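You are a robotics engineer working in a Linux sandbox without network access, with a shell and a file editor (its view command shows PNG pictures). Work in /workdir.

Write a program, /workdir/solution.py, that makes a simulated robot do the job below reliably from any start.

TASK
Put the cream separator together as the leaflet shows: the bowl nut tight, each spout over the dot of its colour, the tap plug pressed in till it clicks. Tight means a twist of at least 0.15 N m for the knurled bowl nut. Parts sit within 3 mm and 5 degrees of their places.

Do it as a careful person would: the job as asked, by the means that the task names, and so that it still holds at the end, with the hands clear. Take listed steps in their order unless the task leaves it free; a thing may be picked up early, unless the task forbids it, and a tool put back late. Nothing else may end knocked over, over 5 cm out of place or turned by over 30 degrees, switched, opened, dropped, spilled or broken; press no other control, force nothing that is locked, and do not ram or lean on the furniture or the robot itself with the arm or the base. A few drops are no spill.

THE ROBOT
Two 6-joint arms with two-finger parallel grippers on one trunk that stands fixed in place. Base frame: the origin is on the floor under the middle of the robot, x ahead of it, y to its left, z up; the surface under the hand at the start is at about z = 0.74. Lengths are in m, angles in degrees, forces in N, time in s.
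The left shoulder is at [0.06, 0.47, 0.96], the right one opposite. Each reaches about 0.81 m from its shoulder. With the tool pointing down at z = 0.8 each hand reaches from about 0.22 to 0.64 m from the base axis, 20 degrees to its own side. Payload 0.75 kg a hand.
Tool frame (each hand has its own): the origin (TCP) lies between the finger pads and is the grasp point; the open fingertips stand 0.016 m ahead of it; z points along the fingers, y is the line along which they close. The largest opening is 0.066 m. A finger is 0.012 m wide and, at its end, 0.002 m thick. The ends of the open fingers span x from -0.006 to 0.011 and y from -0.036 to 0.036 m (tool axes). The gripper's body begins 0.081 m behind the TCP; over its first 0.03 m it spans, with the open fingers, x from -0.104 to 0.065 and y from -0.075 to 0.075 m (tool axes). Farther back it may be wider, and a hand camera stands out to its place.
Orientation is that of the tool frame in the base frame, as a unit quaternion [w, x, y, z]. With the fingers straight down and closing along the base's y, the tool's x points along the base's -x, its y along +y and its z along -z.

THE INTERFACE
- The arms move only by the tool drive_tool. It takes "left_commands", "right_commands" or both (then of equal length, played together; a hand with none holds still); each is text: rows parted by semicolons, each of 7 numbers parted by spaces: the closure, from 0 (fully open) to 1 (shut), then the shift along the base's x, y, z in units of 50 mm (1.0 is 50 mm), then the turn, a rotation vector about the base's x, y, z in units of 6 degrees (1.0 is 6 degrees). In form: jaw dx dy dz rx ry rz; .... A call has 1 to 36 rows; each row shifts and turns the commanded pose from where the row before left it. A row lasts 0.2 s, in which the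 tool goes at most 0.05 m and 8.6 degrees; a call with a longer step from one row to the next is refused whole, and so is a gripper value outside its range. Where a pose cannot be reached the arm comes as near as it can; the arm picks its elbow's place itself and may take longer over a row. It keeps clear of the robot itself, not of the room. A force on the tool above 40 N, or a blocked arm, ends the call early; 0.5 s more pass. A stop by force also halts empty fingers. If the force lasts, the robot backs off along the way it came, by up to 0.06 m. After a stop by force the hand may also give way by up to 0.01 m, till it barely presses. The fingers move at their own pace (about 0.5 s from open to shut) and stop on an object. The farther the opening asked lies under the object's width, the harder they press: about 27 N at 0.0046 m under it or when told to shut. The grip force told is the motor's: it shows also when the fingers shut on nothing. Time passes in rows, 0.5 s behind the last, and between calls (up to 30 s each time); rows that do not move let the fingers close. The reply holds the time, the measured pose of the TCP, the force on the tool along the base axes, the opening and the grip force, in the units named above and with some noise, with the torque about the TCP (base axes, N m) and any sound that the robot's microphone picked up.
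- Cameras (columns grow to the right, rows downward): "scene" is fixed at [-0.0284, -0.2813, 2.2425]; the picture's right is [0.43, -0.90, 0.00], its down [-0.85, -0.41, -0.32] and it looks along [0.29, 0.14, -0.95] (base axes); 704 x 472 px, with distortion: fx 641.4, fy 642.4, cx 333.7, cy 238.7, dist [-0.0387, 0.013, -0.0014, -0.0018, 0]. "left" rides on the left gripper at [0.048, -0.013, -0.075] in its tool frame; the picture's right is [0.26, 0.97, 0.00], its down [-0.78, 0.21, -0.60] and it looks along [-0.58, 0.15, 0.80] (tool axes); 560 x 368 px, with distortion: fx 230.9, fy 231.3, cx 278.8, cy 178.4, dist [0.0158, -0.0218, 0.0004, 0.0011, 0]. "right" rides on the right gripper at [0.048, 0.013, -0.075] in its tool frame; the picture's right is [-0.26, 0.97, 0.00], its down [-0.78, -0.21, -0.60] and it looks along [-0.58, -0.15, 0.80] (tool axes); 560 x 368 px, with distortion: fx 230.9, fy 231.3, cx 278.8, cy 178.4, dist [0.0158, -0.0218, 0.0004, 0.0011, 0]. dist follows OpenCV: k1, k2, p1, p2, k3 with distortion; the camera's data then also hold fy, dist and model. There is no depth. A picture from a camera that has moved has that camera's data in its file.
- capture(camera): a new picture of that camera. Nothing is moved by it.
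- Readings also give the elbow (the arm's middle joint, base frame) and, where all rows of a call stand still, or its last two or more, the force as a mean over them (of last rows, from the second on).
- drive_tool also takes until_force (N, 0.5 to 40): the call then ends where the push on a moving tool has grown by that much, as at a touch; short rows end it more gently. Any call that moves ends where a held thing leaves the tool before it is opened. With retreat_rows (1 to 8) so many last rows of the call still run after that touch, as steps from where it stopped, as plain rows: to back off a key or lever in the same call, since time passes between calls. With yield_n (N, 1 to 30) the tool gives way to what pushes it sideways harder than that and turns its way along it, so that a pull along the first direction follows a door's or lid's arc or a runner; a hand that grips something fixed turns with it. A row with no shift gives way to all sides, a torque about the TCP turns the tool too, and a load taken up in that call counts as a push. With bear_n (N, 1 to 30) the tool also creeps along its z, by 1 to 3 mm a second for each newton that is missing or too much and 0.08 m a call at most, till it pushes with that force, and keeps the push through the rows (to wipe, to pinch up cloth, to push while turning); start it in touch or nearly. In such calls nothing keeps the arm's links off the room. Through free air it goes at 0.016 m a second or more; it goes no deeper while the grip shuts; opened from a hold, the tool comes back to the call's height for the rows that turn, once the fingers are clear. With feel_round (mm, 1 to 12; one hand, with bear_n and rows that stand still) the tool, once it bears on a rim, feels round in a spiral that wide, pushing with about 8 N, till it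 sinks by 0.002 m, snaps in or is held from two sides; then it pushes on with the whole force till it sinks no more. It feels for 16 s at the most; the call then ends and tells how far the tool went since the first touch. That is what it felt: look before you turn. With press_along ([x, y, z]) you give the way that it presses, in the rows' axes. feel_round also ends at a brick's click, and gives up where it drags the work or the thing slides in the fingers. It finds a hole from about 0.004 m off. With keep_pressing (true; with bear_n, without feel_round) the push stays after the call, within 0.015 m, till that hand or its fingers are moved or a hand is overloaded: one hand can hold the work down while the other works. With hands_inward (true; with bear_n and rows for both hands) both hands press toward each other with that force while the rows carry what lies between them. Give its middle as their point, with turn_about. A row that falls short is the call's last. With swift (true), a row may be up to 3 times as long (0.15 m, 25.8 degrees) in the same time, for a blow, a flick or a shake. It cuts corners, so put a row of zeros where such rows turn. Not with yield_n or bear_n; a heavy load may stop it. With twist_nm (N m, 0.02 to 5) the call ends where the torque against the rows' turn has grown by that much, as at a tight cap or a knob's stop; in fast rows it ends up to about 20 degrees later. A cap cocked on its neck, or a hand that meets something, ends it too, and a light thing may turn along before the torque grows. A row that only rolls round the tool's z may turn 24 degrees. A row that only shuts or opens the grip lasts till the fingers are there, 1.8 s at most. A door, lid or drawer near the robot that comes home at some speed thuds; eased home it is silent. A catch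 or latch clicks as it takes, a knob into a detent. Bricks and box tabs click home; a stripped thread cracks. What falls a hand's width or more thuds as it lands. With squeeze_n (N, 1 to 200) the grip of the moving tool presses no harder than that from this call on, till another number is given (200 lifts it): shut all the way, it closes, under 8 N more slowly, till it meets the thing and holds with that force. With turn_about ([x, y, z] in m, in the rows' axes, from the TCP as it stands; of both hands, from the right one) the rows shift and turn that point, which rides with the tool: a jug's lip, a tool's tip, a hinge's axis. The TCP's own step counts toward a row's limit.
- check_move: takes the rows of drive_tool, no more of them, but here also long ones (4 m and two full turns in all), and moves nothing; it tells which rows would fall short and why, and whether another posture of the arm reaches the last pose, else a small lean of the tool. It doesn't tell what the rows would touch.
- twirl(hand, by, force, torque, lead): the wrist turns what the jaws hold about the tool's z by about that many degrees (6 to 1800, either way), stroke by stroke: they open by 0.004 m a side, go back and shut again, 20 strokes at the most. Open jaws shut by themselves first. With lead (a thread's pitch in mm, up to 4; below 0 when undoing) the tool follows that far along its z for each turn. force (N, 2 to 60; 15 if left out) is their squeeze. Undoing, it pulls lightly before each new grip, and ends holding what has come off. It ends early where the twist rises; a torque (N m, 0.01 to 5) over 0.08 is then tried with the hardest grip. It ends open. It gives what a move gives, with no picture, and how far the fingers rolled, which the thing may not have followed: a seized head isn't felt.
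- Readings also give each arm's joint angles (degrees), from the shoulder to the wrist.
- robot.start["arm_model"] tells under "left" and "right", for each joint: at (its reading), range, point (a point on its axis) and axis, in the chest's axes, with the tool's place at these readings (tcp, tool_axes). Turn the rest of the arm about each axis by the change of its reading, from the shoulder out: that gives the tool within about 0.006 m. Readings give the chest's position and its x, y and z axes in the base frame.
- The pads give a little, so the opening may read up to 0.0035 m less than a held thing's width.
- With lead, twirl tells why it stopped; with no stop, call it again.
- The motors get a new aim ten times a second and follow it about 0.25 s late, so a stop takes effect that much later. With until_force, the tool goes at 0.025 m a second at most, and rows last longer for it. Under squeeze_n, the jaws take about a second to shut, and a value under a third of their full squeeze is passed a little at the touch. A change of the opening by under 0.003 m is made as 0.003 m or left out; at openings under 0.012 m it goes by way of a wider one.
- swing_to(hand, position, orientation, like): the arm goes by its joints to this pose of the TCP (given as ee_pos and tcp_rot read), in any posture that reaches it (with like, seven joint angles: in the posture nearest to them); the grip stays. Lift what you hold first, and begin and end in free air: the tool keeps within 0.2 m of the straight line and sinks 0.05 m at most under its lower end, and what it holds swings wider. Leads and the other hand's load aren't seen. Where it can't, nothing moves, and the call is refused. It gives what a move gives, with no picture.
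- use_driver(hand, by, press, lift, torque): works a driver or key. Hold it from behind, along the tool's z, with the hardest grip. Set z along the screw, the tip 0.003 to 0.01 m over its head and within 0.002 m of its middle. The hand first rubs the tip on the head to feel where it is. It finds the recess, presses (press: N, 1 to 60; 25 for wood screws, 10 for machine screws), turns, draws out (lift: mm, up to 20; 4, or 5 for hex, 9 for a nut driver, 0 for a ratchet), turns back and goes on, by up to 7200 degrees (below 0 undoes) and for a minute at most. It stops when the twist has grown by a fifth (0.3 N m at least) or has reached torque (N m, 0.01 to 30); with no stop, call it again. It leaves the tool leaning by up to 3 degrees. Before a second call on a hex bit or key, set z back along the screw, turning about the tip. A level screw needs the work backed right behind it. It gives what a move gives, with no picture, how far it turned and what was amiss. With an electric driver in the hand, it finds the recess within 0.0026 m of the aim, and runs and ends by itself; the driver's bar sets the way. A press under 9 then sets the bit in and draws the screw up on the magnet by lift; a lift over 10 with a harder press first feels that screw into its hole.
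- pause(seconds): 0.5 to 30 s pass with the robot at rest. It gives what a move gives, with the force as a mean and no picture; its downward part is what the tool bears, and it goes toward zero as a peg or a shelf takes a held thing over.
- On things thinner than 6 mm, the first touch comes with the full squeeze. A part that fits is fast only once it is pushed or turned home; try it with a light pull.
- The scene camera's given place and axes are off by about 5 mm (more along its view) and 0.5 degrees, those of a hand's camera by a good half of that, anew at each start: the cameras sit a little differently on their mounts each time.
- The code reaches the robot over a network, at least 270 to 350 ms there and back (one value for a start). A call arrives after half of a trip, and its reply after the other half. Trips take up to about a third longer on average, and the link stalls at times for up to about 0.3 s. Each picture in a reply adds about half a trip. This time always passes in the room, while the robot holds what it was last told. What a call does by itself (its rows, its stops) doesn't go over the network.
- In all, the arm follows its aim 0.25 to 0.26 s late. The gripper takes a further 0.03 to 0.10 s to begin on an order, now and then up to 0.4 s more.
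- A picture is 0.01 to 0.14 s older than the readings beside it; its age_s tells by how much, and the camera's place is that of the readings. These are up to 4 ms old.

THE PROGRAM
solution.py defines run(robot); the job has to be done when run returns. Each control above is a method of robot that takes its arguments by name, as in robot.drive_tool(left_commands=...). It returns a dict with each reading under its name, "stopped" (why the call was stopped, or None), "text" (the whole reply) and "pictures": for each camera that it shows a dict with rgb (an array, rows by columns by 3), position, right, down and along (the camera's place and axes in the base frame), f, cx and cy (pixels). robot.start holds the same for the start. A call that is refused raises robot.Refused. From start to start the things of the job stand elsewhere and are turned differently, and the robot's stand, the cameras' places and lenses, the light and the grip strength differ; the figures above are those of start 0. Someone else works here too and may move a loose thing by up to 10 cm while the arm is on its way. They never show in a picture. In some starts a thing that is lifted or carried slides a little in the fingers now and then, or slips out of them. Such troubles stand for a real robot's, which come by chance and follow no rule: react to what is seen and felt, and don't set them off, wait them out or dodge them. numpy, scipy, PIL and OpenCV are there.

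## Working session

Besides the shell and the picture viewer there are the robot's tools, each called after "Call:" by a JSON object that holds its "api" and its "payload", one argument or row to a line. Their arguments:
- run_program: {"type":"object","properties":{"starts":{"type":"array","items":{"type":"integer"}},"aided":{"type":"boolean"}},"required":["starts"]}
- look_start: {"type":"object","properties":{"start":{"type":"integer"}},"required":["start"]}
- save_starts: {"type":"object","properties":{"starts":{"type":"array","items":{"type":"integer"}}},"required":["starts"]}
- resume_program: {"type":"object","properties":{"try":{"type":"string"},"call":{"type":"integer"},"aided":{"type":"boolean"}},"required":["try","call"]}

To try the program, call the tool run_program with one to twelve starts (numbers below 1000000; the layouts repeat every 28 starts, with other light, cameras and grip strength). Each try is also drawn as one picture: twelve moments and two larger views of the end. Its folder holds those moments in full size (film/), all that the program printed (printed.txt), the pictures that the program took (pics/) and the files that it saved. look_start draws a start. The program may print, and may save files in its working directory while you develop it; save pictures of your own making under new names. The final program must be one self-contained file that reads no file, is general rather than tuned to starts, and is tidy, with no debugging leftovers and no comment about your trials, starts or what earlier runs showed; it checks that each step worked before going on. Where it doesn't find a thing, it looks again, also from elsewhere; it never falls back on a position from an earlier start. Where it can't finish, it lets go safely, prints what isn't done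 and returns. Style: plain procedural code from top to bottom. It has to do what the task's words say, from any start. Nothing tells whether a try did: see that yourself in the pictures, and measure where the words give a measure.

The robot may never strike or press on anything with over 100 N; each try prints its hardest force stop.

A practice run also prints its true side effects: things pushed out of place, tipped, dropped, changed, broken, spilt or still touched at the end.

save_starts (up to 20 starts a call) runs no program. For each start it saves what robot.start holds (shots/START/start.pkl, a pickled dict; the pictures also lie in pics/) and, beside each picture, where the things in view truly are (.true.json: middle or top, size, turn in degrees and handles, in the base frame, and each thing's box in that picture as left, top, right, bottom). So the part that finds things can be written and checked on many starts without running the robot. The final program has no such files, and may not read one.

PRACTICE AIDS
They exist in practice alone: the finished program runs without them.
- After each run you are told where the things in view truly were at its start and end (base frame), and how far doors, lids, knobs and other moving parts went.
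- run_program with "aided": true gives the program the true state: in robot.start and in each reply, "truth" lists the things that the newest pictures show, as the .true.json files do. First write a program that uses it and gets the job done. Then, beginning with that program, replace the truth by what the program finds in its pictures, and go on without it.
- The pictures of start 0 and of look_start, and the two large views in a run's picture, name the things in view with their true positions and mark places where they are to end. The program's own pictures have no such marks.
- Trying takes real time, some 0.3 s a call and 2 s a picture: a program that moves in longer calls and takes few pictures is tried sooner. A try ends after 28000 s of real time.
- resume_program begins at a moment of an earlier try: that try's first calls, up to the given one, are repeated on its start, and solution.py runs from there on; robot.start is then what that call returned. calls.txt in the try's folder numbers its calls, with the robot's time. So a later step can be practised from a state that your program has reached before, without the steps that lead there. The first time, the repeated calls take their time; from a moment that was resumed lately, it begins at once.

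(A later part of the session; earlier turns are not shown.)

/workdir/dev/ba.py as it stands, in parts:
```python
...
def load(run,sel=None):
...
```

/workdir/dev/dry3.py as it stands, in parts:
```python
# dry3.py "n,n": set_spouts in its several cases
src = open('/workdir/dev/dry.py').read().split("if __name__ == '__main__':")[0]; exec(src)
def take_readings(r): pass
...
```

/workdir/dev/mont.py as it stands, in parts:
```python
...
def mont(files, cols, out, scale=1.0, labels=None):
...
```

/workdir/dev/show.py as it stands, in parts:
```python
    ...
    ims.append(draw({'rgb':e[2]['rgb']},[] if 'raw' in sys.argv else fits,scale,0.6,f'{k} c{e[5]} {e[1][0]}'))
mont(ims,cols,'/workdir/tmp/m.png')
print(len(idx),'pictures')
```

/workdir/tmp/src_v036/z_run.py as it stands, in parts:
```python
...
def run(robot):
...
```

```bash
cd /workdir; cat src/d_belief.py; cat src/e_vision.py
```

```text
# ---------------------------------------------------------------- what is known, as one Kalman filter

# An arm's errors: joint offsets, their wander with posture, sag, the camera's mount, the shoulder's place.
OFFSET, WANDER, SAG, MOUNT, ROOT = slice(0, 6), slice(6, 12), slice(12, 16), slice(16, 22), slice(22, 25)
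ARM_SPREAD = np.r_[np.array([0.8, 0.8, 0.8, 2.5, 3, 3]) * DEG, np.array([0.08, 0.08, 0.1, 0.15, 0.15, 0.15]) * DEG,
                   np.full(4, 0.4 * DEG), np.full(3, 3 * MM), np.full(3, 0.2 * DEG), np.full(3, 1 * MM)]


def new_slot(spread):
    old = STATE['P']
    STATE['P'] = np.pad(old, (0, len(spread)))
    STATE['P'][len(old):, len(old):] = np.diag(np.square(spread))
    return np.arange(len(old), len(old) + len(spread))


def spread_of(sideways, upward, tilt, yaw=0.0):
    return np.array([sideways * MM, sideways * MM, upward * MM, tilt * DEG, tilt * DEG, yaw * DEG])


def believe(name, T, spread, parent=None, kind=None):
    """Sets a thing's pose afresh, in the room or relative to a hand or to another thing."""
    if name not in THINGS:
        THINGS[name] = {'kind': kind or name, 'slot': new_slot(spread)}
    slot = THINGS[name]['slot']
    THINGS[name].update(T=T, parent=parent, lost=False)
    STATE['P'][slot] = 0
    STATE['P'][:, slot] = 0
    STATE['P'][np.ix_(slot, slot)] = np.diag(np.square(spread)) if np.ndim(spread) == 1 else spread


def known(name):
    return name in THINGS and not THINGS[name]['lost']


def joint_errors(hand, q):
    errors = ARMS[hand]['errors']
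    return errors[OFFSET] + errors[WANDER] + np.r_[0, errors[SAG], 0] * gravity_levers(hand, q)


def tool_pose(hand, q=None):
    """Where the tool truly is at these readings."""
    q = ARMS[hand]['q'] if q is None else q
    return shifted(forward(hand, q + joint_errors(hand, q)), ARMS[hand]['errors'][ROOT])


def readings_for(hand, T):
    """The joint readings at which the tool truly has this pose, or None."""
    true = inverse(hand, shifted(T, -ARMS[hand]['errors'][ROOT]))
    return None if true is None else true - joint_errors(hand, true - ARMS[hand]['errors'][OFFSET])


def camera_mount(hand):
    return nudged(ARMS[hand]['mount'], ARMS[hand]['errors'][MOUNT])


def camera_pose(view):
    return tool_pose(view['hand'], view['q']) @ camera_mount(view['hand'])


def pose_of(name, view=None):
    """The pose of a thing or a hand in the room, now or when the picture was taken."""
    if name is None:
        return frame()
    if name in ARMS:
        return tool_pose(name, view['q'] if view and view['hand'] == name else None)
    return pose_of(THINGS[name]['parent'], view) @ THINGS[name]['T']


def step_twists(R, centre):
    """Twists about the room's origin for shifts along the axes R and turns about them through a centre."""
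    return np.block([[R, cross_matrix(centre) @ R], [np.zeros((3, 3)), R]])


def twists(name, view):
    """How each number in the filter moves a thing or a hand."""
    out = np.zeros((6, len(STATE['P'])))
    if name in ARMS:
        q, slot = view['q'] if view['hand'] == name else ARMS[name]['q'], ARMS[name]['slot']
        _, axes, pivots = linkage(name, q + joint_errors(name, q))
        joints = np.hstack([np.cross(pivots, axes), axes]).T
        out[:, slot[OFFSET]] = out[:, slot[WANDER]] = joints
        out[:, slot[SAG]] = (joints * gravity_levers(name, q))[:, 1:5]
        out[:3, slot[ROOT]] = np.eye(3)
    elif name is not None:
        parent = THINGS[name]['parent']
        out = twists(parent, view)
        out[:, THINGS[name]['slot']] = step_twists(pose_of(parent, view)[:3, :3], pose_of(name, view)[:3, 3])
    return out


def predict(view, name):
    """The pose of a thing or a hand in the camera's frame, and how the filter's numbers nudge it."""
    hand, camera, T = view['hand'], camera_pose(view), pose_of(name, view)
    relative = twists(name, view) - twists(hand, view)
    relative[:, ARMS[hand]['slot'][MOUNT]] -= step_twists(tool_pose(hand, view['q'])[:3, :3], camera[:3, 3])
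    return invert(camera) @ T, np.linalg.solve(step_twists(camera[:3, :3], T[:3, 3]), relative)


def correct(step):
    for arm in ARMS.values():
        arm['errors'] = arm['errors'] + step[arm['slot']]
    for thing in THINGS.values():
        thing['T'] = nudged(thing['T'], step[thing['slot']])


def absorb(view, name, fit):
    """Updates the filter with a pose fitted in a picture."""
    P, H, total = STATE['P'], fit['information'], np.zeros(len(STATE['P']))
    for _ in range(3):
        T, A = predict(view, name)
        gain = P @ A.T @ np.linalg.inv(np.eye(6) + H @ A @ P @ A.T)
        step = gain @ (fit['pull'] + H @ (difference(fit['T'], T) + A @ total)) - total
        correct(step)
        total += step
        if np.abs(step).max() < 0.003:
            break
    P = P - gain @ H @ A @ P
    STATE['P'] = (P + P.T) / 2


def let_wander(hand, q):
    """The part of an arm's error that goes with its posture is forgotten as the arm moves."""
    arm = ARMS[hand]
    kept = np.exp(-np.linalg.norm(q - arm['seen_at']) / (50 * DEG) - 0.03)
    slot = arm['slot'][WANDER]
    arm['errors'][WANDER] *= kept
    STATE['P'][slot] *= kept
    STATE['P'][:, slot] *= kept
    STATE['P'][slot, slot] += (1 - kept ** 2) * ARM_SPREAD[WANDER] ** 2
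    arm['seen_at'] = q


# ---------------------------------------------------------------- seeing

BINS = 8


def given_camera(picture):
    u, _, v = np.linalg.svd(np.array([picture['right'], picture['down'], picture['along']], float).T)
    return frame(picture['position'], u @ v)


def project(view, points):
    """Pixels of points that are given in the camera's frame."""
    xy = points[..., :2] / np.maximum(points[..., 2:], 0.003)
    x, y = xy[..., 0], xy[..., 1]
    k1, k2, p1, p2 = view['dist'][:4]
    r2 = np.minimum(x * x + y * y, 2.5)
    radial = 1 + k1 * r2 + k2 * r2 * r2
    bent = np.stack([x * radial + 2 * p1 * x * y + p2 * (r2 + 2 * x * x),
                     y * radial + p1 * (r2 + 2 * y * y) + 2 * p2 * x * y], -1)
    return bent * view['focal'] + view['centre']


def edge_pixels(view, T, points, tangents):
    at = project(view, carry(T, points))
    along = project(view, carry(T, points + 1e-4 * tangents)) - at
    along /= np.linalg.norm(along, axis=1, keepdims=True) + 1e-12
    return at, np.c_[-along[:, 1], along[:, 0]]


def pixel_values(image, at):
    """Values at whole pixels, zero outside the picture."""
    columns, rows = np.rint(at).astype(int).T
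    inside = (columns >= 0) & (rows >= 0) & (columns < image.shape[1]) & (rows < image.shape[0])
    return (image[rows * inside, columns * inside].T * inside).T


def clear_of_fingers(view):
    clear = np.zeros(view['size'], np.uint8)
    clear[5:-5, 5:-5] = 1
    tool = invert(camera_mount(view['hand']))
    for side in (1, -1):
        for hull in FINGER_HULLS:
            corners = project(view, carry(tool, (hull + [0, view['width'] / 2, 0]) * [1, side, 1]))
            cv2.fillConvexPoly(clear, cv2.convexHull(np.rint(corners).astype(np.int32)), 0)
    return cv2.erode(clear, np.ones((7, 7)))


def blank_view(hand, q, width=OPENING):
    """A view without a picture, to tell what would show from there."""
    view = dict(ARMS[hand]['lens'], q=q, width=width)
    other = other_hand(hand)
    view.update(clear=clear_of_fingers(view), other_hand=(tool_pose(other), hand_balls(ARMS[other]['width'])))
    return view


def make_view(hand, picture):
    q = inverse(hand, given_camera(picture) @ invert(ARMS[hand]['mount']))
    if q is not None:
        ARMS[hand]['q'] = q
    for side, arm in ARMS.items():
        let_wander(side, arm['q'])
    image = cv2.GaussianBlur(16 * np.sqrt(picture['rgb'].astype(np.float32) + 8), (0, 0), 0.7)
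    return dict(blank_view(hand, ARMS[hand]['q'], ARMS[hand]['width']), rgb=picture['rgb'], image=image)


def photograph(hand):
    reply = STATE['robot'].capture(camera=hand)
    picture = reply['pictures'][hand]
    record_picture(hand, picture, reply.get('truth'))  #dbg
    return make_view(hand, picture)


def edge_maps(view):
    """For each direction of an edge's normal, how much more edge lies at a pixel than round about."""
    if 'maps' not in view:
        gx, gy = (cv2.Sobel(view['image'], cv2.CV_32F, *order, scale=1 / 8) for order in ((1, 0), (0, 1)))
        cosine, sine = (gx * gx - gy * gy).mean(2), 2 * (gx * gy).mean(2)
        size = np.hypot(cosine, sine) + 1e-6
        strength = size / (size + 9) * view['clear']
        view['maps'] = []
        for angle in np.arange(BINS, dtype=np.float32) * 2 * np.pi / BINS:
            response = strength * np.maximum((cosine * np.cos(angle) + sine * np.sin(angle)) / size, 0) ** 2
            view['maps'].append(cv2.GaussianBlur(response, (0, 0), 0.8) - 0.8 * cv2.GaussianBlur(response, (0, 0), 4))
    return view['maps']


def hidden(points, eye, outline):
    """Which points have a solid of revolution between them and the eye, all in that solid's frame."""
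    rays = eye - points
    length = np.linalg.norm(rays, axis=1, keepdims=True)
    (x, y, z), (u, v, w) = points.T[..., None], (rays / length).T[..., None]
    (r0, z0), (r1, z1) = outline[:-1].T, outline[1:].T
    flat = np.abs(z1 - z0) < 1e-6
    slope = (r1 - r0) / np.where(flat, 1, z1 - z0)
    radius = r0 + slope * (z - z0)
    a, b, c = u * u + v * v - (slope * w) ** 2, x * u + y * v - radius * slope * w, x * x + y * y - radius ** 2
    with np.errstate(all='ignore'):
        t = (z0 - z) / w
        reach = np.hypot(x + t * u, y + t * v)
        hit = flat & (t > 1e-4) & (t < length) & ((reach - r0) * (reach - r1) <= 0)
        root = np.sqrt(b * b - a * c)
        for t in ((-b - root) / a, (-b + root) / a):
            part = (z + t * w - z0) / (z1 - z0)
            hit |= ~flat & (t > 1e-4) & (t < length) & (part >= 0) & (part <= 1)
    return hit.any(1)


def body_edges(solid, eye, spacing):
    """Points on a solid's corner circles and flanks, their tangents and the way out of the solid."""
    outline = solid['outline']
    sides = np.diff(outline, axis=0)
    outward = sides[:, ::-1] * [1, -1] / np.linalg.norm(sides, axis=1, keepdims=True)
    rows = []
    for corner, below, above in zip(outline, np.r_[[[0, -1]], outward], np.r_[outward, outward[-1:]]):
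        count = max(10, int(2 * np.pi * corner[0] / spacing)) if corner[0] > 0 else 0
        angles = np.arange(count) * 2 * np.pi / max(count, 1)
        if solid['rounded']:
            to_eye = np.c_[eye[0] * np.cos(angles) + eye[1] * np.sin(angles), np.full(count, eye[2])] - corner
            angles = angles[(to_eye @ below) * (to_eye @ above) < 0]
        rows.append(np.c_[angles, np.tile(np.r_[corner, below + above, 1, 0, 0], (len(angles), 1))])
    for corner, side, way in zip(outline, sides, outward):
        if abs(side[1]) > 3 * MM:
            cosine = (corner[0] + side[0] / side[1] * (eye[2] - corner[1])) / np.hypot(eye[0], eye[1])
            count = max(1, int(np.hypot(*side) / spacing)) if abs(cosine) < 0.97 else 0
            for sign in (1, -1):
                angle = np.arctan2(eye[1], eye[0]) + sign * np.arccos(np.clip(cosine, -1, 1))
                along = corner + side * ((np.arange(count) + 0.5) / max(count, 1))[:, None]
                rows.append(np.c_[np.full(count, angle), along, np.tile(np.r_[way, 0, side / np.hypot(*side)], (count, 1))])
    angle, r, z, out_r, out_z, round_, along_r, along_z = np.concatenate(rows).T
    c, s = np.cos(angle), np.sin(angle)
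    tangents = np.c_[along_r * c - round_ * s, along_r * s + round_ * c, along_z]
    return np.c_[r * c, r * s, z], tangents, np.c_[out_r * c, out_r * s, out_z]


def blocked(kind, T, points):
    """Which points, in the camera's frame, lie behind a thing of this kind at the pose T."""
    out = np.zeros(len(points), bool)
    for solid in SHAPES[kind]:
        back = invert(T @ solid['place'])
        out |= hidden(carry(back, points), back[:3, 3], solid['outline'])
    return out


def visible_edges(view, kind, T, pitch=4.0, solids=None):
    """Edge points and tangents, in its own frame, that a thing at the pose T turns to the camera."""
    found = []
    for solid in SHAPES[kind][:solids]:
        eye = invert(T @ solid['place'])[:3, 3]
        spacing = pitch * np.linalg.norm(eye - solid['outline'][:, 1].mean() * UP) / view['focal'][0]
        points, tangents, outward = body_edges(solid, eye, spacing * (0.6 if solid['rounded'] else 1))
        R = solid['place'][:3, :3]
        found.append(np.c_[carry(solid['place'], points), tangents @ R.T, outward @ R.T])
    points, tangents, outward = np.hsplit(np.concatenate(found), 3)
    seen = ~blocked(kind, T, carry(T, points + 0.2 * MM * outward))
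    return points[seen], tangents[seen]


def behind_box(back, half, points):
    """Which points, in the camera's frame, have a box before them."""
    rays = points @ back[:3, :3].T + 1e-9
    crossings = np.array([(-half - back[:3, 3]) / rays, (half - back[:3, 3]) / rays])
    enter, leave = crossings.min(0).max(1), crossings.max(0).min(1)
    return (0 < enter) & (enter < np.minimum(leave, 0.99))


def uncovered(view, name, points):
    """Which points, in the camera's frame, are in the picture and hidden by no hand and no other thing."""
    free = (pixel_values(view['clear'], project(view, points)) > 0) & (points[:, 2] > 0.02)
    room = invert(camera_pose(view))
    T, balls = view['other_hand']
    centres, lengths = carry(room @ T, balls[:, :3]), np.linalg.norm(points, axis=1, keepdims=True)
    along = points / lengths @ centres.T
    free &= ~(((centres ** 2).sum(1) - along ** 2 < balls[:, 3] ** 2) & (along > 0) & (along < lengths)).any(1)
    for back, half in fixtures():
        free &= ~behind_box(back @ invert(room), half, points)
    for other, thing in THINGS.items():
        if other != name and not thing['lost'] and free.any():
            T = room @ pose_of(other, view)
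            rays = points[free]
            nearest = rays * np.clip(rays @ T[:3, 3] / (rays * rays).sum(1), 0, 1)[:, None]
            near = np.flatnonzero(free)[np.linalg.norm(nearest - T[:3, 3], axis=1) < REACH[thing['kind']]]
            if len(near):
                free[near] = ~blocked(thing['kind'], T, points[near] * (1 - 1.5 * MM / lengths[near]))
    return free


REACH = {kind: max(np.linalg.norm(solid['place'][:3, 3]) + np.hypot(*solid['outline'].T).max() for solid in solids)
         for kind, solids in SHAPES.items()}


def sum_over_shifts(images, at, reach):
    """For each shift of the points by up to reach pixels, the sum of each one's image at its place."""
    total = np.zeros((2 * reach + 1, 2 * reach + 1), np.float32)
    for image, (column, row) in zip(images, np.rint(at).astype(int) - reach):
        patch = image[max(row, 0):max(row + 2 * reach + 1, 0), max(column, 0):max(column + 2 * reach + 1, 0)]
        total[max(-row, 0):max(-row, 0) + patch.shape[0], max(-column, 0):max(-column, 0) + patch.shape[1]] += patch
    return total


def direction_bins(normals):
    return np.rint(np.arctan2(normals[:, 1], normals[:, 0]) / np.pi * BINS).astype(int) % BINS


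def match_scores(view, at, normals, reach):
    maps = edge_maps(view)
    seen = sum_over_shifts([view['clear']] * len(at), at, reach)
    return sum_over_shifts([maps[k] for k in direction_bins(normals)], at, reach) / np.maximum(seen, 0.7 * len(at))


def nearest_edges(view, at, normals, reach):
    """How far along each normal the likeliest edge lies, and its strength (zero where there is none)."""
    steps = np.arange(-reach - 1, reach + 1.01, 0.5)
    lanes = []
    for aside in (-1.2, 0, 1.2):
        grid = ((at + aside * normals[:, ::-1] * [1, -1])[:, None] + steps[:, None] * normals[:, None]).astype(np.float32)
        lanes.append(cv2.remap(view['image'], grid[..., 0], grid[..., 1], cv2.INTER_CUBIC, borderMode=cv2.BORDER_REPLICATE))
    section = sum(lanes) / 3
    slope = np.linalg.norm(section[:, 2:] - section[:, :-2], axis=2) / np.sqrt(3)
    inner = slope[:, 1:-1]
    merit = (inner >= slope[:, :-2]) * (inner > slope[:, 2:]) * (inner > 2) * np.sqrt(inner) * np.exp(-(steps[2:-2] / reach) ** 2)
    rows, best = np.arange(len(at)), merit.argmax(1)
    before, peak, after = slope[rows, best], slope[rows, best + 1], slope[rows, best + 2]
    offset = steps[best + 2] + 0.25 * (before - after) / np.minimum(before - 2 * peak + after, -1e-6)
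    return offset, peak * (merit.max(1) > 0)


def pixel_rates(view, T, points, normals):
    """How a nudge of the pose T moves each point along its normal in the picture."""
    P = carry(T, points)
    scaled = normals * view['focal'] / P[:, 2:]
    rate = np.c_[scaled, -(scaled * P[:, :2]).sum(1) / P[:, 2]]
    return np.c_[rate, np.cross(P - T[:3, 3], rate)]


def pull_to_edges(view, fit, points, targets, normals, weights, tolerance):
    """Moves the fitted pose so that the points meet their targets, as far as its prior lets it."""
    weights = weights * 25 / (25 + weights.sum()) / 0.3 ** 2
    for _ in range(3):
        misses = ((targets - project(view, carry(fit['T'], points))) * normals).sum(1)
        J = pixel_rates(view, fit['T'], points, normals)
        weighted = J.T * weights / (1 + (misses / tolerance) ** 2)
        H, away = weighted @ J, difference(fit['T'], fit['prior'])
        balance = np.linalg.solve(np.eye(6) + H @ fit['C'], weighted @ misses + H @ away)
        step = fit['C'] @ balance
        fit.update(T=nudged(fit['T'], step - away), information=H, pull=balance, surprise=balance @ step)


def coarse_match(view, fit, points, tangents, limit):
    """Slides and scales the edges over the picture as far as the pose is in doubt."""
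    at, normals = edge_pixels(view, fit['T'], points, tangents)
    middle, centre = at.mean(0), points.mean(0)
    radial = (at - middle) / np.maximum(np.linalg.norm(at - middle, axis=1, keepdims=True), 1e-6)
    slide = pixel_rates(view, fit['T'], np.array([centre, centre]), np.eye(2))
    slide = slide @ fit['C'] @ slide.T + np.eye(2)
    size = np.linalg.norm(at - middle, axis=1).mean()
    grow = pixel_rates(view, fit['T'], points, radial).mean(0)
    grow -= pixel_rates(view, fit['T'], centre[None], radial.mean(0)[None])[0]
    steps = min(int(2.5 * np.sqrt(grow @ fit['C'] @ grow) / 1.5), 4)
    reach = int(min(3.5 * np.sqrt(slide.diagonal().max()), limit))
    shifts = np.stack(np.meshgrid(*[np.arange(-reach, reach + 1)] * 2), -1)
    unlikely = 0.004 * ((shifts @ np.linalg.inv(slide)) * shifts).sum(2)
    best = None
    for step in range(-steps, steps + 1):
        scaled = middle + (at - middle) * (1 + 1.5 * step / size)
        scores = match_scores(view, scaled, normals, reach) - unlikely
        if best is None or scores.max() > best[0]:
            best = scores.max(), scaled + shifts.reshape(-1, 2)[scores.argmax()]
    both_ways = np.repeat(np.eye(2), len(at), 0)
    pull_to_edges(view, fit, np.r_[points, points], np.r_[best[1], best[1]], both_ways, np.full(2 * len(at), 0.01), 1e3)


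def swing_pipe(view, name, fit):
    """Turns a fitted spout about its axis, as far as that is in doubt, to where its pipe shows best."""
    T, solid = fit['T'], SHAPES[name][1]
    points, tangents = visible_edges(view, name, T, 3.0)
    outside = np.hypot(points[:, 0], points[:, 1]) > 0.06
    points, tangents = points[outside], tangents[outside]
    if len(points) < 10 or uncovered(view, name, carry(T, points)).sum() < 10:
        return
    doubt = max(np.sqrt(T[:3, 2] @ fit['C'][3:, 3:] @ T[:3, 2]), 0.5 * DEG)
    core, maps = carry(solid['place'], np.outer(np.arange(64, 116, 4) * MM, UP)), np.array(edge_maps(view)).transpose(1, 2, 0)
    best = -np.inf, T
    for yaw in np.arange(-3.5 * doubt, 3.5 * doubt, 0.4 * DEG):
        swung = T @ frame(R=about_z(yaw))
        at, normals = edge_pixels(view, swung, points, tangents)
        edges = pixel_values(maps, at)[np.arange(len(at)), direction_bins(normals)].mean()
        colour = pixel_values(tint_map(view, TINT[name]), project(view, carry(swung, core))).mean()
        best = max(best, (edges + 0.2 * colour - 0.002 * (yaw / doubt) ** 2, swung), key=lambda trial: trial[0])
    fit['T'] = best[1]


def fit_pose(view, name, edges=None, limit=60):
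    """Fits a thing to the picture near where it is believed to be; None if too little of it shows."""
    T, A = predict(view, name)
    fit = {'T': T, 'prior': T, 'C': A @ STATE['P'] @ A.T}
    for reach in (None, 3, 2, 1.5):
        if reach == 2 and name in DOTS:
            swing_pipe(view, name, fit)
        if edges is not None:
            points, tangents = edges
        elif reach in (None, 3) or reach == 2 and name in DOTS:
            points, tangents = visible_edges(view, THINGS[name]['kind'], fit['T'])
            free = uncovered(view, name, carry(fit['T'], points))
            points, tangents, fit['shown'] = points[free], tangents[free], free.mean() if len(free) else 0
        if len(points) < 12:
            return None
        if reach is None:
            coarse_match(view, fit, points, tangents, limit)
            continue
        at, normals = edge_pixels(view, fit['T'], points, tangents)
        offsets, strength = nearest_edges(view, at, normals, reach)
        targets = at + offsets[:, None] * normals
        pull_to_edges(view, fit, points, targets, normals, np.minimum(strength / 8, 1), 0.15 * reach + 0.2)
    at, normals = edge_pixels(view, fit['T'], points, tangents)
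    offsets, strength = nearest_edges(view, at, normals, 1.5)
    matches = np.minimum(strength / 5, 1) * np.exp(-(offsets / 0.9) ** 2)
    fit.update(quality=matches.mean(), count=len(points), outlying=matches[np.hypot(points[:, 0], points[:, 1]) > 0.065])
    fit['drawn'] = at, matches  #dbg
    return fit


def finger_edges(width):
    points, tangents = [], []
    stretches = np.linspace(0.2, 0.95, 24), np.linspace(0.25, 0.75, 8), np.linspace(0.05, 0.8, 24)
    for side in (1, -1):
        corners = (FINGER_EDGE + [0, width / 2, 0]) * [1, side, 1]
        for a, b, parts in zip(corners, corners[1:], stretches):
            points += [a + part * (b - a) for part in parts]
            tangents += [(b - a) / np.linalg.norm(b - a)] * len(parts)
    return np.array(points), np.array(tangents)


def calibrate_mount(view):
    """Finds how the camera sits on the hand from the outline of the open fingers."""
    view['clear'] = np.ones_like(view['clear'])
    fit = fit_pose(view, view['hand'], finger_edges(view['width']))
    view.pop('maps', None)
    if fit['quality'] > 0.7:
        absorb(view, view['hand'], dict(fit, information=4 * fit['information']))
    view['clear'] = clear_of_fingers(view)
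    record('mount', view['hand'], fit['quality'])  #dbg


def start_up(robot):
    STATE.update(robot=robot, P=np.zeros((0, 0)), rack=[], leaflet=[], missed=[], heard='', chance=np.random.default_rng(0))
    THINGS.clear()
    for hand in SIDE:
        ARMS[hand] = {'jaw': 0.0, 'way': np.zeros(6), 'errors': np.zeros(len(ARM_SPREAD)), 'slot': new_slot(ARM_SPREAD)}
    take_readings(robot.start)
    for hand, arm in ARMS.items():
        arm['aim'] = arm['q'] + lead(hand, arm['q'], arm['way'])
        arm['seen_at'] = arm['q']
        picture = robot.start['pictures'][hand]
        arm['mount'] = invert(forward(hand, arm['q'])) @ given_camera(picture)
        arm['lens'] = {'hand': hand, 'size': picture['rgb'].shape[:2], 'dist': picture['dist'],
                       'focal': np.array([picture['f'], picture['fy']]), 'centre': np.array([picture['cx'], picture['cy']])}
    for hand in SIDE:
        calibrate_mount(make_view(hand, robot.start['pictures'][hand]))
    STATE['blank filter'] = STATE['P'].copy(), {hand: arm['errors'].copy() for hand, arm in ARMS.items()}


def forget_things():
    """Takes the filter back to before any part was seen, so that a wrong fit leaves no trace."""
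    P, errors = STATE['blank filter']
    STATE.update(P=P.copy(), rack=[], leaflet=[])
    THINGS.clear()
    for hand, arm in ARMS.items():
        arm['errors'] = errors[hand].copy()


def surface_points(kind, T):
    """Points on the side of a thing that faces the camera, in the camera's frame."""
    solid = SHAPES[kind][0]
    outline, eye = solid['outline'], invert(T)[:3, 3]
    angles = np.arange(12) * np.pi / 6
    points = []
    for corner, side in zip(outline, np.diff(outline, axis=0)):
        length = np.hypot(*side)
        count = max(1, round(length / (0.3 * outline[:, 0].max())))
        for r, z in corner + side * ((np.arange(count) + 0.5) / count)[:, None]:
            outward = np.c_[np.cos(angles) * side[1], np.sin(angles) * side[1], np.full(12, -side[0])] / length
            ring = np.c_[r * np.cos(angles), r * np.sin(angles), np.full(12, z)] + 0.2 * MM * outward
            facing = ((eye - ring) * outward).sum(1) / np.linalg.norm(eye - ring, axis=1)
            points.append(ring[facing * length * r > 0.02 * outline[:, 0].max() ** 2])
    points = carry(T, np.concatenate(points))
    return points[~blocked(kind, T, points)]
```

```bash
cd /workdir; cat > dev/near.py <<'E'
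# near.py RUN x y z first last [n] : crops of the pictures that show a place
import sys, glob, json, cv2, numpy as np
sys.path.insert(0, '/workdir/dev'); from mont import mont
def crops(run, p, a, b, n=6):
    out = []
    for f in sorted(glob.glob('/workdir/runs/%s/pics/*.json' % run)):
        k = int(f.split('/')[-1].split('_')[0])
        if not a <= k <= b or 'scene' in f: continue
        c = json.load(open(f)); v = np.array([c['right'], c['down'], c['along']]) @ (np.array(p) - c['position'])
        if v[2] < 0.05: continue
        u = v[:2] / v[2] * c['f'] + [c['cx'], c['cy']]
        if 40 < u[0] < 520 and 30 < u[1] < 300: out.append((np.linalg.norm(v), k, f, u))
    ims = []
    for d, k, f, u in sorted(sorted(out, key=lambda o: o[0])[:n], key=lambda o: o[1]):
        s = int(0.075 * 231 / d) + 25
        im = cv2.getRectSubPix(cv2.imread(f[:-4] + 'png'), (2 * s, 2 * s), tuple(map(float, u)))
        im = cv2.rotate(cv2.resize((255 * (im / 255.) ** .75).astype(np.uint8), (300, 300), interpolation=cv2.INTER_CUBIC), cv2.ROTATE_180)
        cv2.putText(im, '%s %d %.2f' % (run[-3:], k, d), (4, 16), 0, .55, (0, 255, 255), 2); ims.append(im)
    return ims
if __name__ == '__main__':
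    mont(crops('036_start105', [.425, .137, .78], 270, 999, 5) + crops('036_start110', [.306, .198, .775], 230, 999, 5) + crops('036_start111', [.40, -.15, .87], 185, 250, 5) + crops('036_start111', [.39, -.14, .86], 250, 999, 5), 5, '/workdir/tmp/m.png')
E
python dev/near.py; for s in 105 110 111; do awk '$1+0>0{printf "%s", ($4=="capture"?"c":"d")} NR%50==0{printf " "}' runs/036_start$s/calls.txt; echo; done; ls runs/036_start111/pics/*.png | sed 's/.*pics.//; s/.png//; s/eft//; s/ight//' | tail -62 | tr '\n' ' '
```

```text
ddcdcdcdcdcdcddcdcdcdcdcdcdcdcdddcdcdcdccdddcddcdc dcdddcdccddccdcdcdcddcdcddccdddcdcdddcdcdcddccdcdd cdcddccdddcdcdddddddddcdcddcdcdddcdcdcddccddcdcddd dcddcddcdcdddcddcdcddccddddcddcdcdcdddcdccddccddcd cddddcddcdcdcdddcdccddccddddcddcdcdcdddcdccddccddd cddcdcdcdddcdccddccdddcddcdcdcddddddddcdcdcdcdcdcd cdcdcdcdddcdcdcdddddddddddddd
ddcdcdcdcdcdcddcdcdcdcdcdcdcdcdcdcdcdddcdcdcdccddd cddcdcdcdddcddccddccdcdcdcddcdcddccdddcdcddddddcdc dcddccdcdcdcdcdcddcdcdcddddcddcdcddccdddddcddcdcdc dddcdccddccddddcddcdcdcdddcdccddccddddcddcdcdcdddc dccddccddddcddcdcdcddddddddcdcddcdcdcdcdcdcddcdcdd dcdcdcdcdcdcddcdcddcdcdddcdcdcdcdcdcdcdcdcdcdddcdc ddcdcdcdcdcdcdcdcdddcdcdcdcdcdcdcdcdcdcdddcdcdcdcd cdcdcddcdcdcdddcdcdcdcdcdcddcdcdcdcdddd
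ddcdcdcdcdcdcddcdcdcdcdcdcdcdcdddcdcdcdccdddcddcdc dcdddcdddcdcddccdcdcdcdcdcdccdcddcddcdcdddcdcdcddc cdddddcddcddcdcddddcdcdcddccddcdcddddcddcddcdcdddd dcdcdcddccddddcddccdcdcdddcddcdcddccdcdcdcdcdcdccd dddddddddddddddddddddccddcdcdddddddddddccddcdddccd dcdcdddcdcdcddccdddcdcdddcddccdddd
119_r 121_l 124_r 125_l 132_l 136_l 140_r 142_r 147_r 150_r 152_l 155_r 156_l 160_l 162_l 167_l 171_l 174_r 177_r 183_r 185_r 188_l 191_r 192_l 198_l 201_l 202_r 204_l 206_l 211_l 214_l 217_r 220_l 221_r 223_r 225_r 227_r 229_r 231_r 233_l 234_r 259_l 260_r 264_r 266_r 279_l 280_r 283_r 288_l 289_r 292_r 294_r 298_r 300_r 303_l 306_r 307_l 311_l 313_l 317_l 320_l 321_r 
```

View /workdir/tmp/m.png

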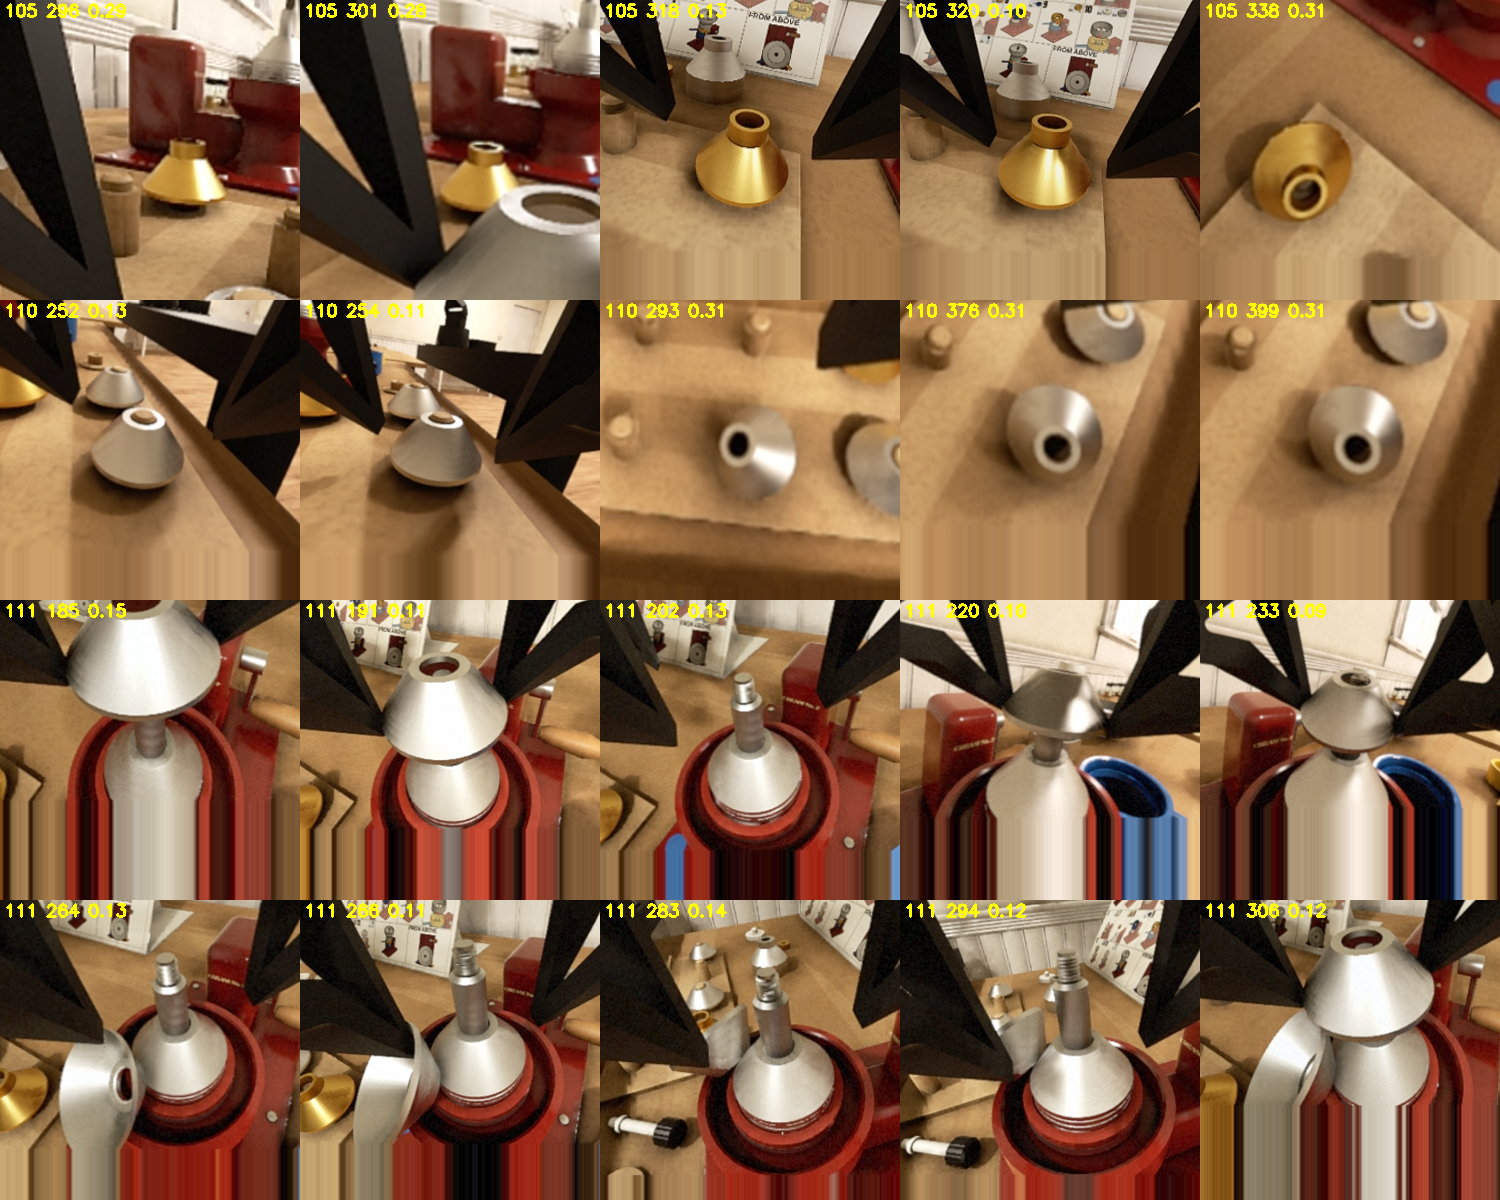

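```bash
cd /workdir; python - <<'P'
import sys,cv2,glob,json,numpy as np
sys.path.insert(0,'dev'); from mont import mont
ims=[]
for k in (214,217,220,221,223,225,227,229,231,233,234,259,260,264,279):
    f=glob.glob('runs/036_start111/pics/%03d_*.png'%k)[0]; im=cv2.rotate(cv2.imread(f),cv2.ROTATE_180); c=json.load(open(f[:-3]+'json')); print(k,f[-9:],c['position'],c['along'])
    im=(255*(im/255.)**.75).astype(np.uint8); cv2.putText(im,f.split('/')[-1],(4,20),0,.7,(0,255,255),2); ims.append(im)
mont(ims,3,'tmp/m.png',0.85)
P
sed -n 180,245p runs/036_start111/calls.txt | awk '{printf "%s:%s%s ",$1,substr($4,1,1),$2}'
```

```text
214 _left.png [0.3441, -0.085, 0.9502] [0.6332, -0.7668, -0.1057]
217 right.png [0.3139, -0.3095, 0.9604] [0.5127, 0.8262, -0.2336]
220 _left.png [0.3444, -0.0835, 0.9193] [0.6369, -0.7566, -0.1481]
221 right.png [0.3131, -0.3095, 0.9591] [0.5116, 0.826, -0.2365]
223 right.png [0.3128, -0.3095, 0.9588] [0.5114, 0.8259, -0.2374]
225 right.png [0.3127, -0.3095, 0.9586] [0.5112, 0.8258, -0.2379]
227 right.png [0.3125, -0.3095, 0.9583] [0.5112, 0.8257, -0.2385]
229 right.png [0.3124, -0.3095, 0.9582] [0.5111, 0.8256, -0.2389]
231 right.png [0.3124, -0.3095, 0.958] [0.511, 0.8256, -0.2392]
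233 _left.png [0.3551, -0.0888, 0.9141] [0.6288, -0.7633, -0.1484]
234 right.png [0.3123, -0.3095, 0.9578] [0.5109, 0.8255, -0.2397]
259 _left.png [0.3686, 0.0261, 0.9484] [0.226, -0.9466, -0.2298]
260 right.png [0.3123, -0.3097, 0.9585] [0.508, 0.8263, -0.2429]
264 right.png [0.3382, -0.1941, 0.9704] [0.6569, 0.4157, -0.629]
279 _left.png [0.2975, -0.0031, 0.9524] [0.6084, -0.7644, -0.2132]
180:c431.2 181:d438.3 182:c438.6 183:d440.8 184:d443.0 185:c443.4 186:c445.0 187:d447.8 188:c448.1 189:d449.7 190:c450.1 191:d452.8 192:c453.2 193:d454.9 194:c455.3 195:d457.6 196:c458.1 197:d459.9 198:c460.3 199:c462.0 200:d465.4 201:d466.8 202:d468.1 203:d470.9 204:d473.0 205:d474.3 206:d475.6 207:d478.3 208:d480.3 209:d481.6 210:d482.9 211:d485.6 212:d487.7 213:d488.9 214:d490.2 215:d492.1 216:d494.4 217:d495.7 218:d496.9 219:d499.3 220:d502.6 221:d506.2 222:c506.5 223:c507.3 224:d514.5 225:d519.6 226:c520.0 227:d522.3 228:c522.8 229:d525.3 230:d526.5 231:d527.8 232:d529.1 233:d530.4 234:d536.5 235:d537.8 236:d539.1 237:d540.5 238:d543.8 239:d549.5 240:c549.9 241:c551.2 242:d559.3 243:d563.6 244:c564.0 245:d565.5 
```

View /workdir/tmp/m.png

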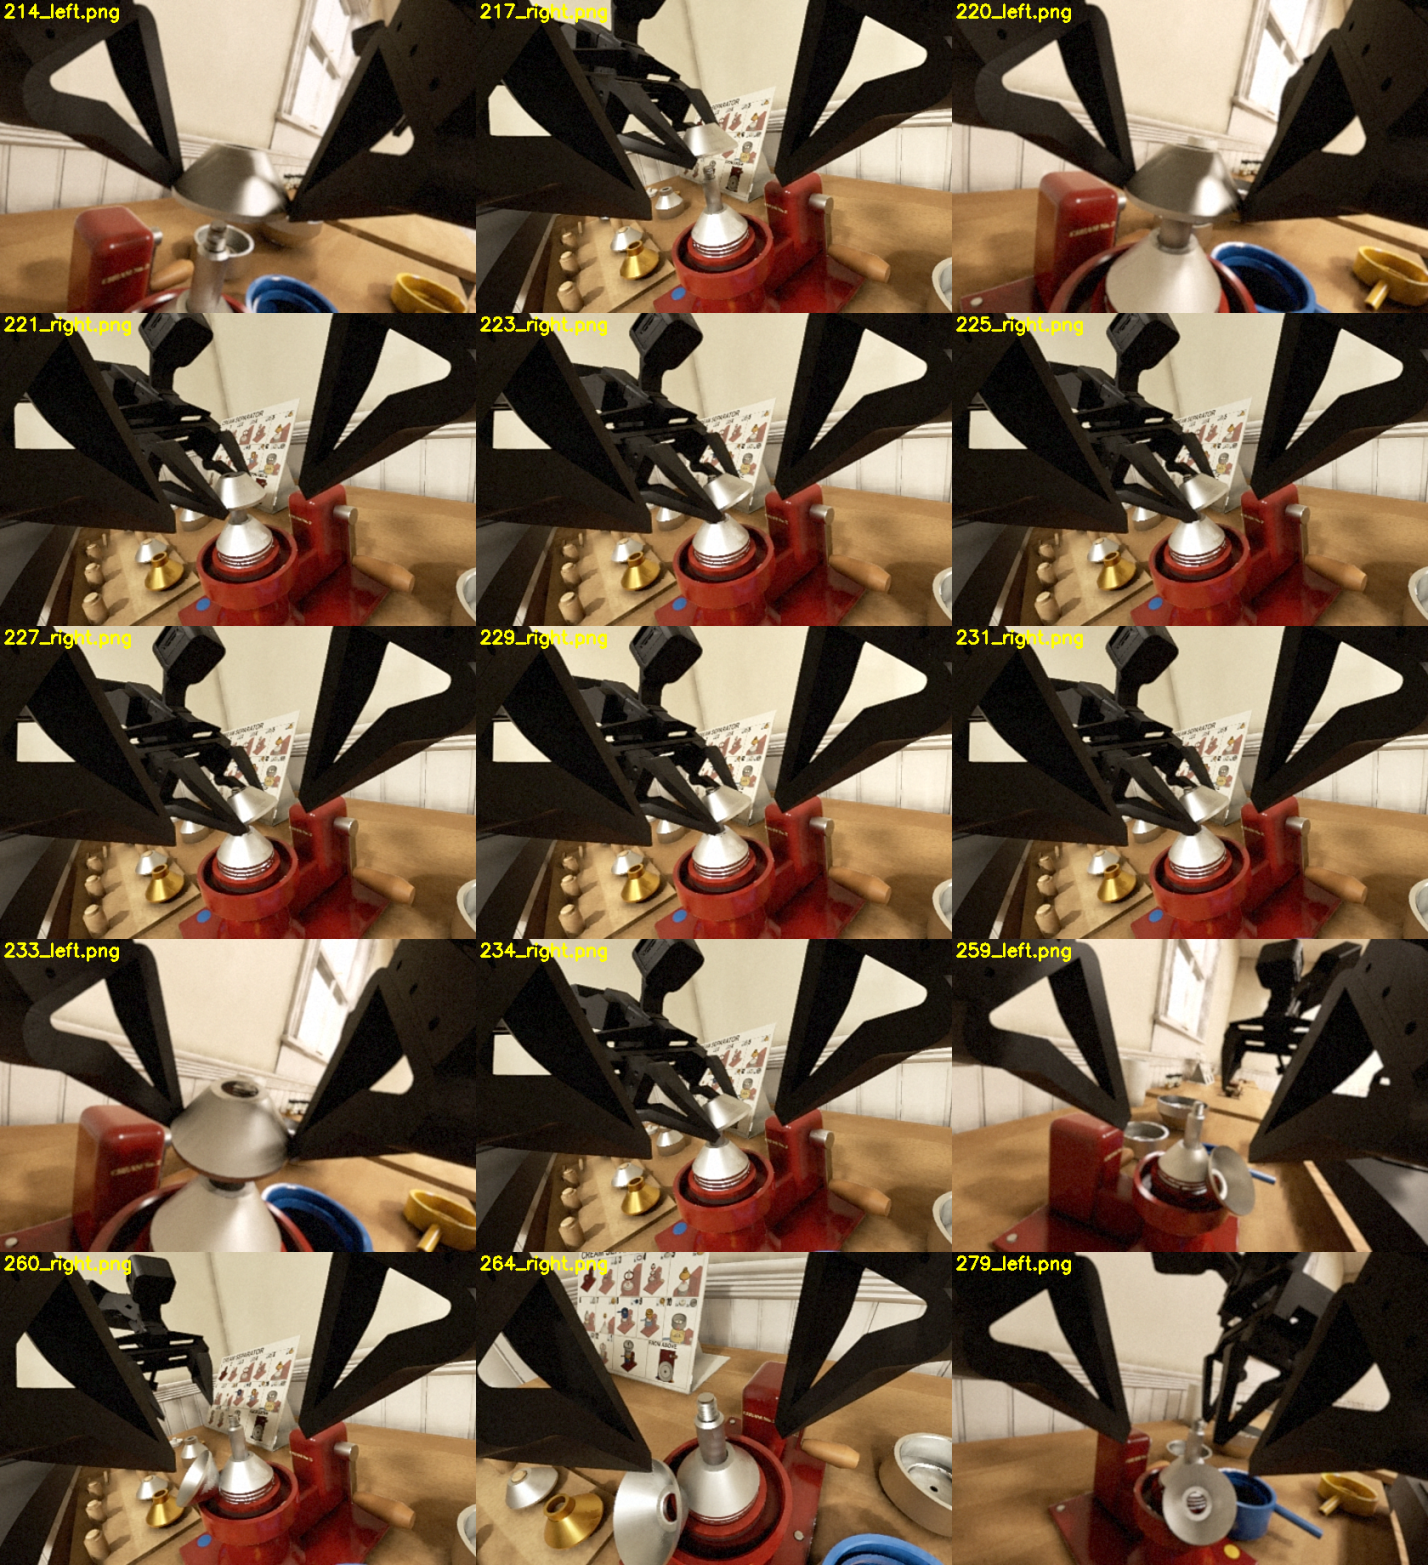

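```bash
cd /workdir; ls; wc -l src/*; diff -r src tmp/src_v036 && echo same
```

```text
__pycache__
dev
pics
runs
shots
solution.py
src
start0
tmp
   130 src/a_geometry.py
    76 src/b_arm.py
    54 src/c_shapes.py
   132 src/d_belief.py
   388 src/e_vision.py
   296 src/f_find.py
   269 src/g_room.py
   122 src/h_plan.py
    98 src/i_survey.py
   158 src/j_watch.py
   341 src/k_handle.py
   258 src/l_check.py
   140 src/m_nut.py
   130 src/n_job.py
    31 src/z_run.py
  2623 total
same
```

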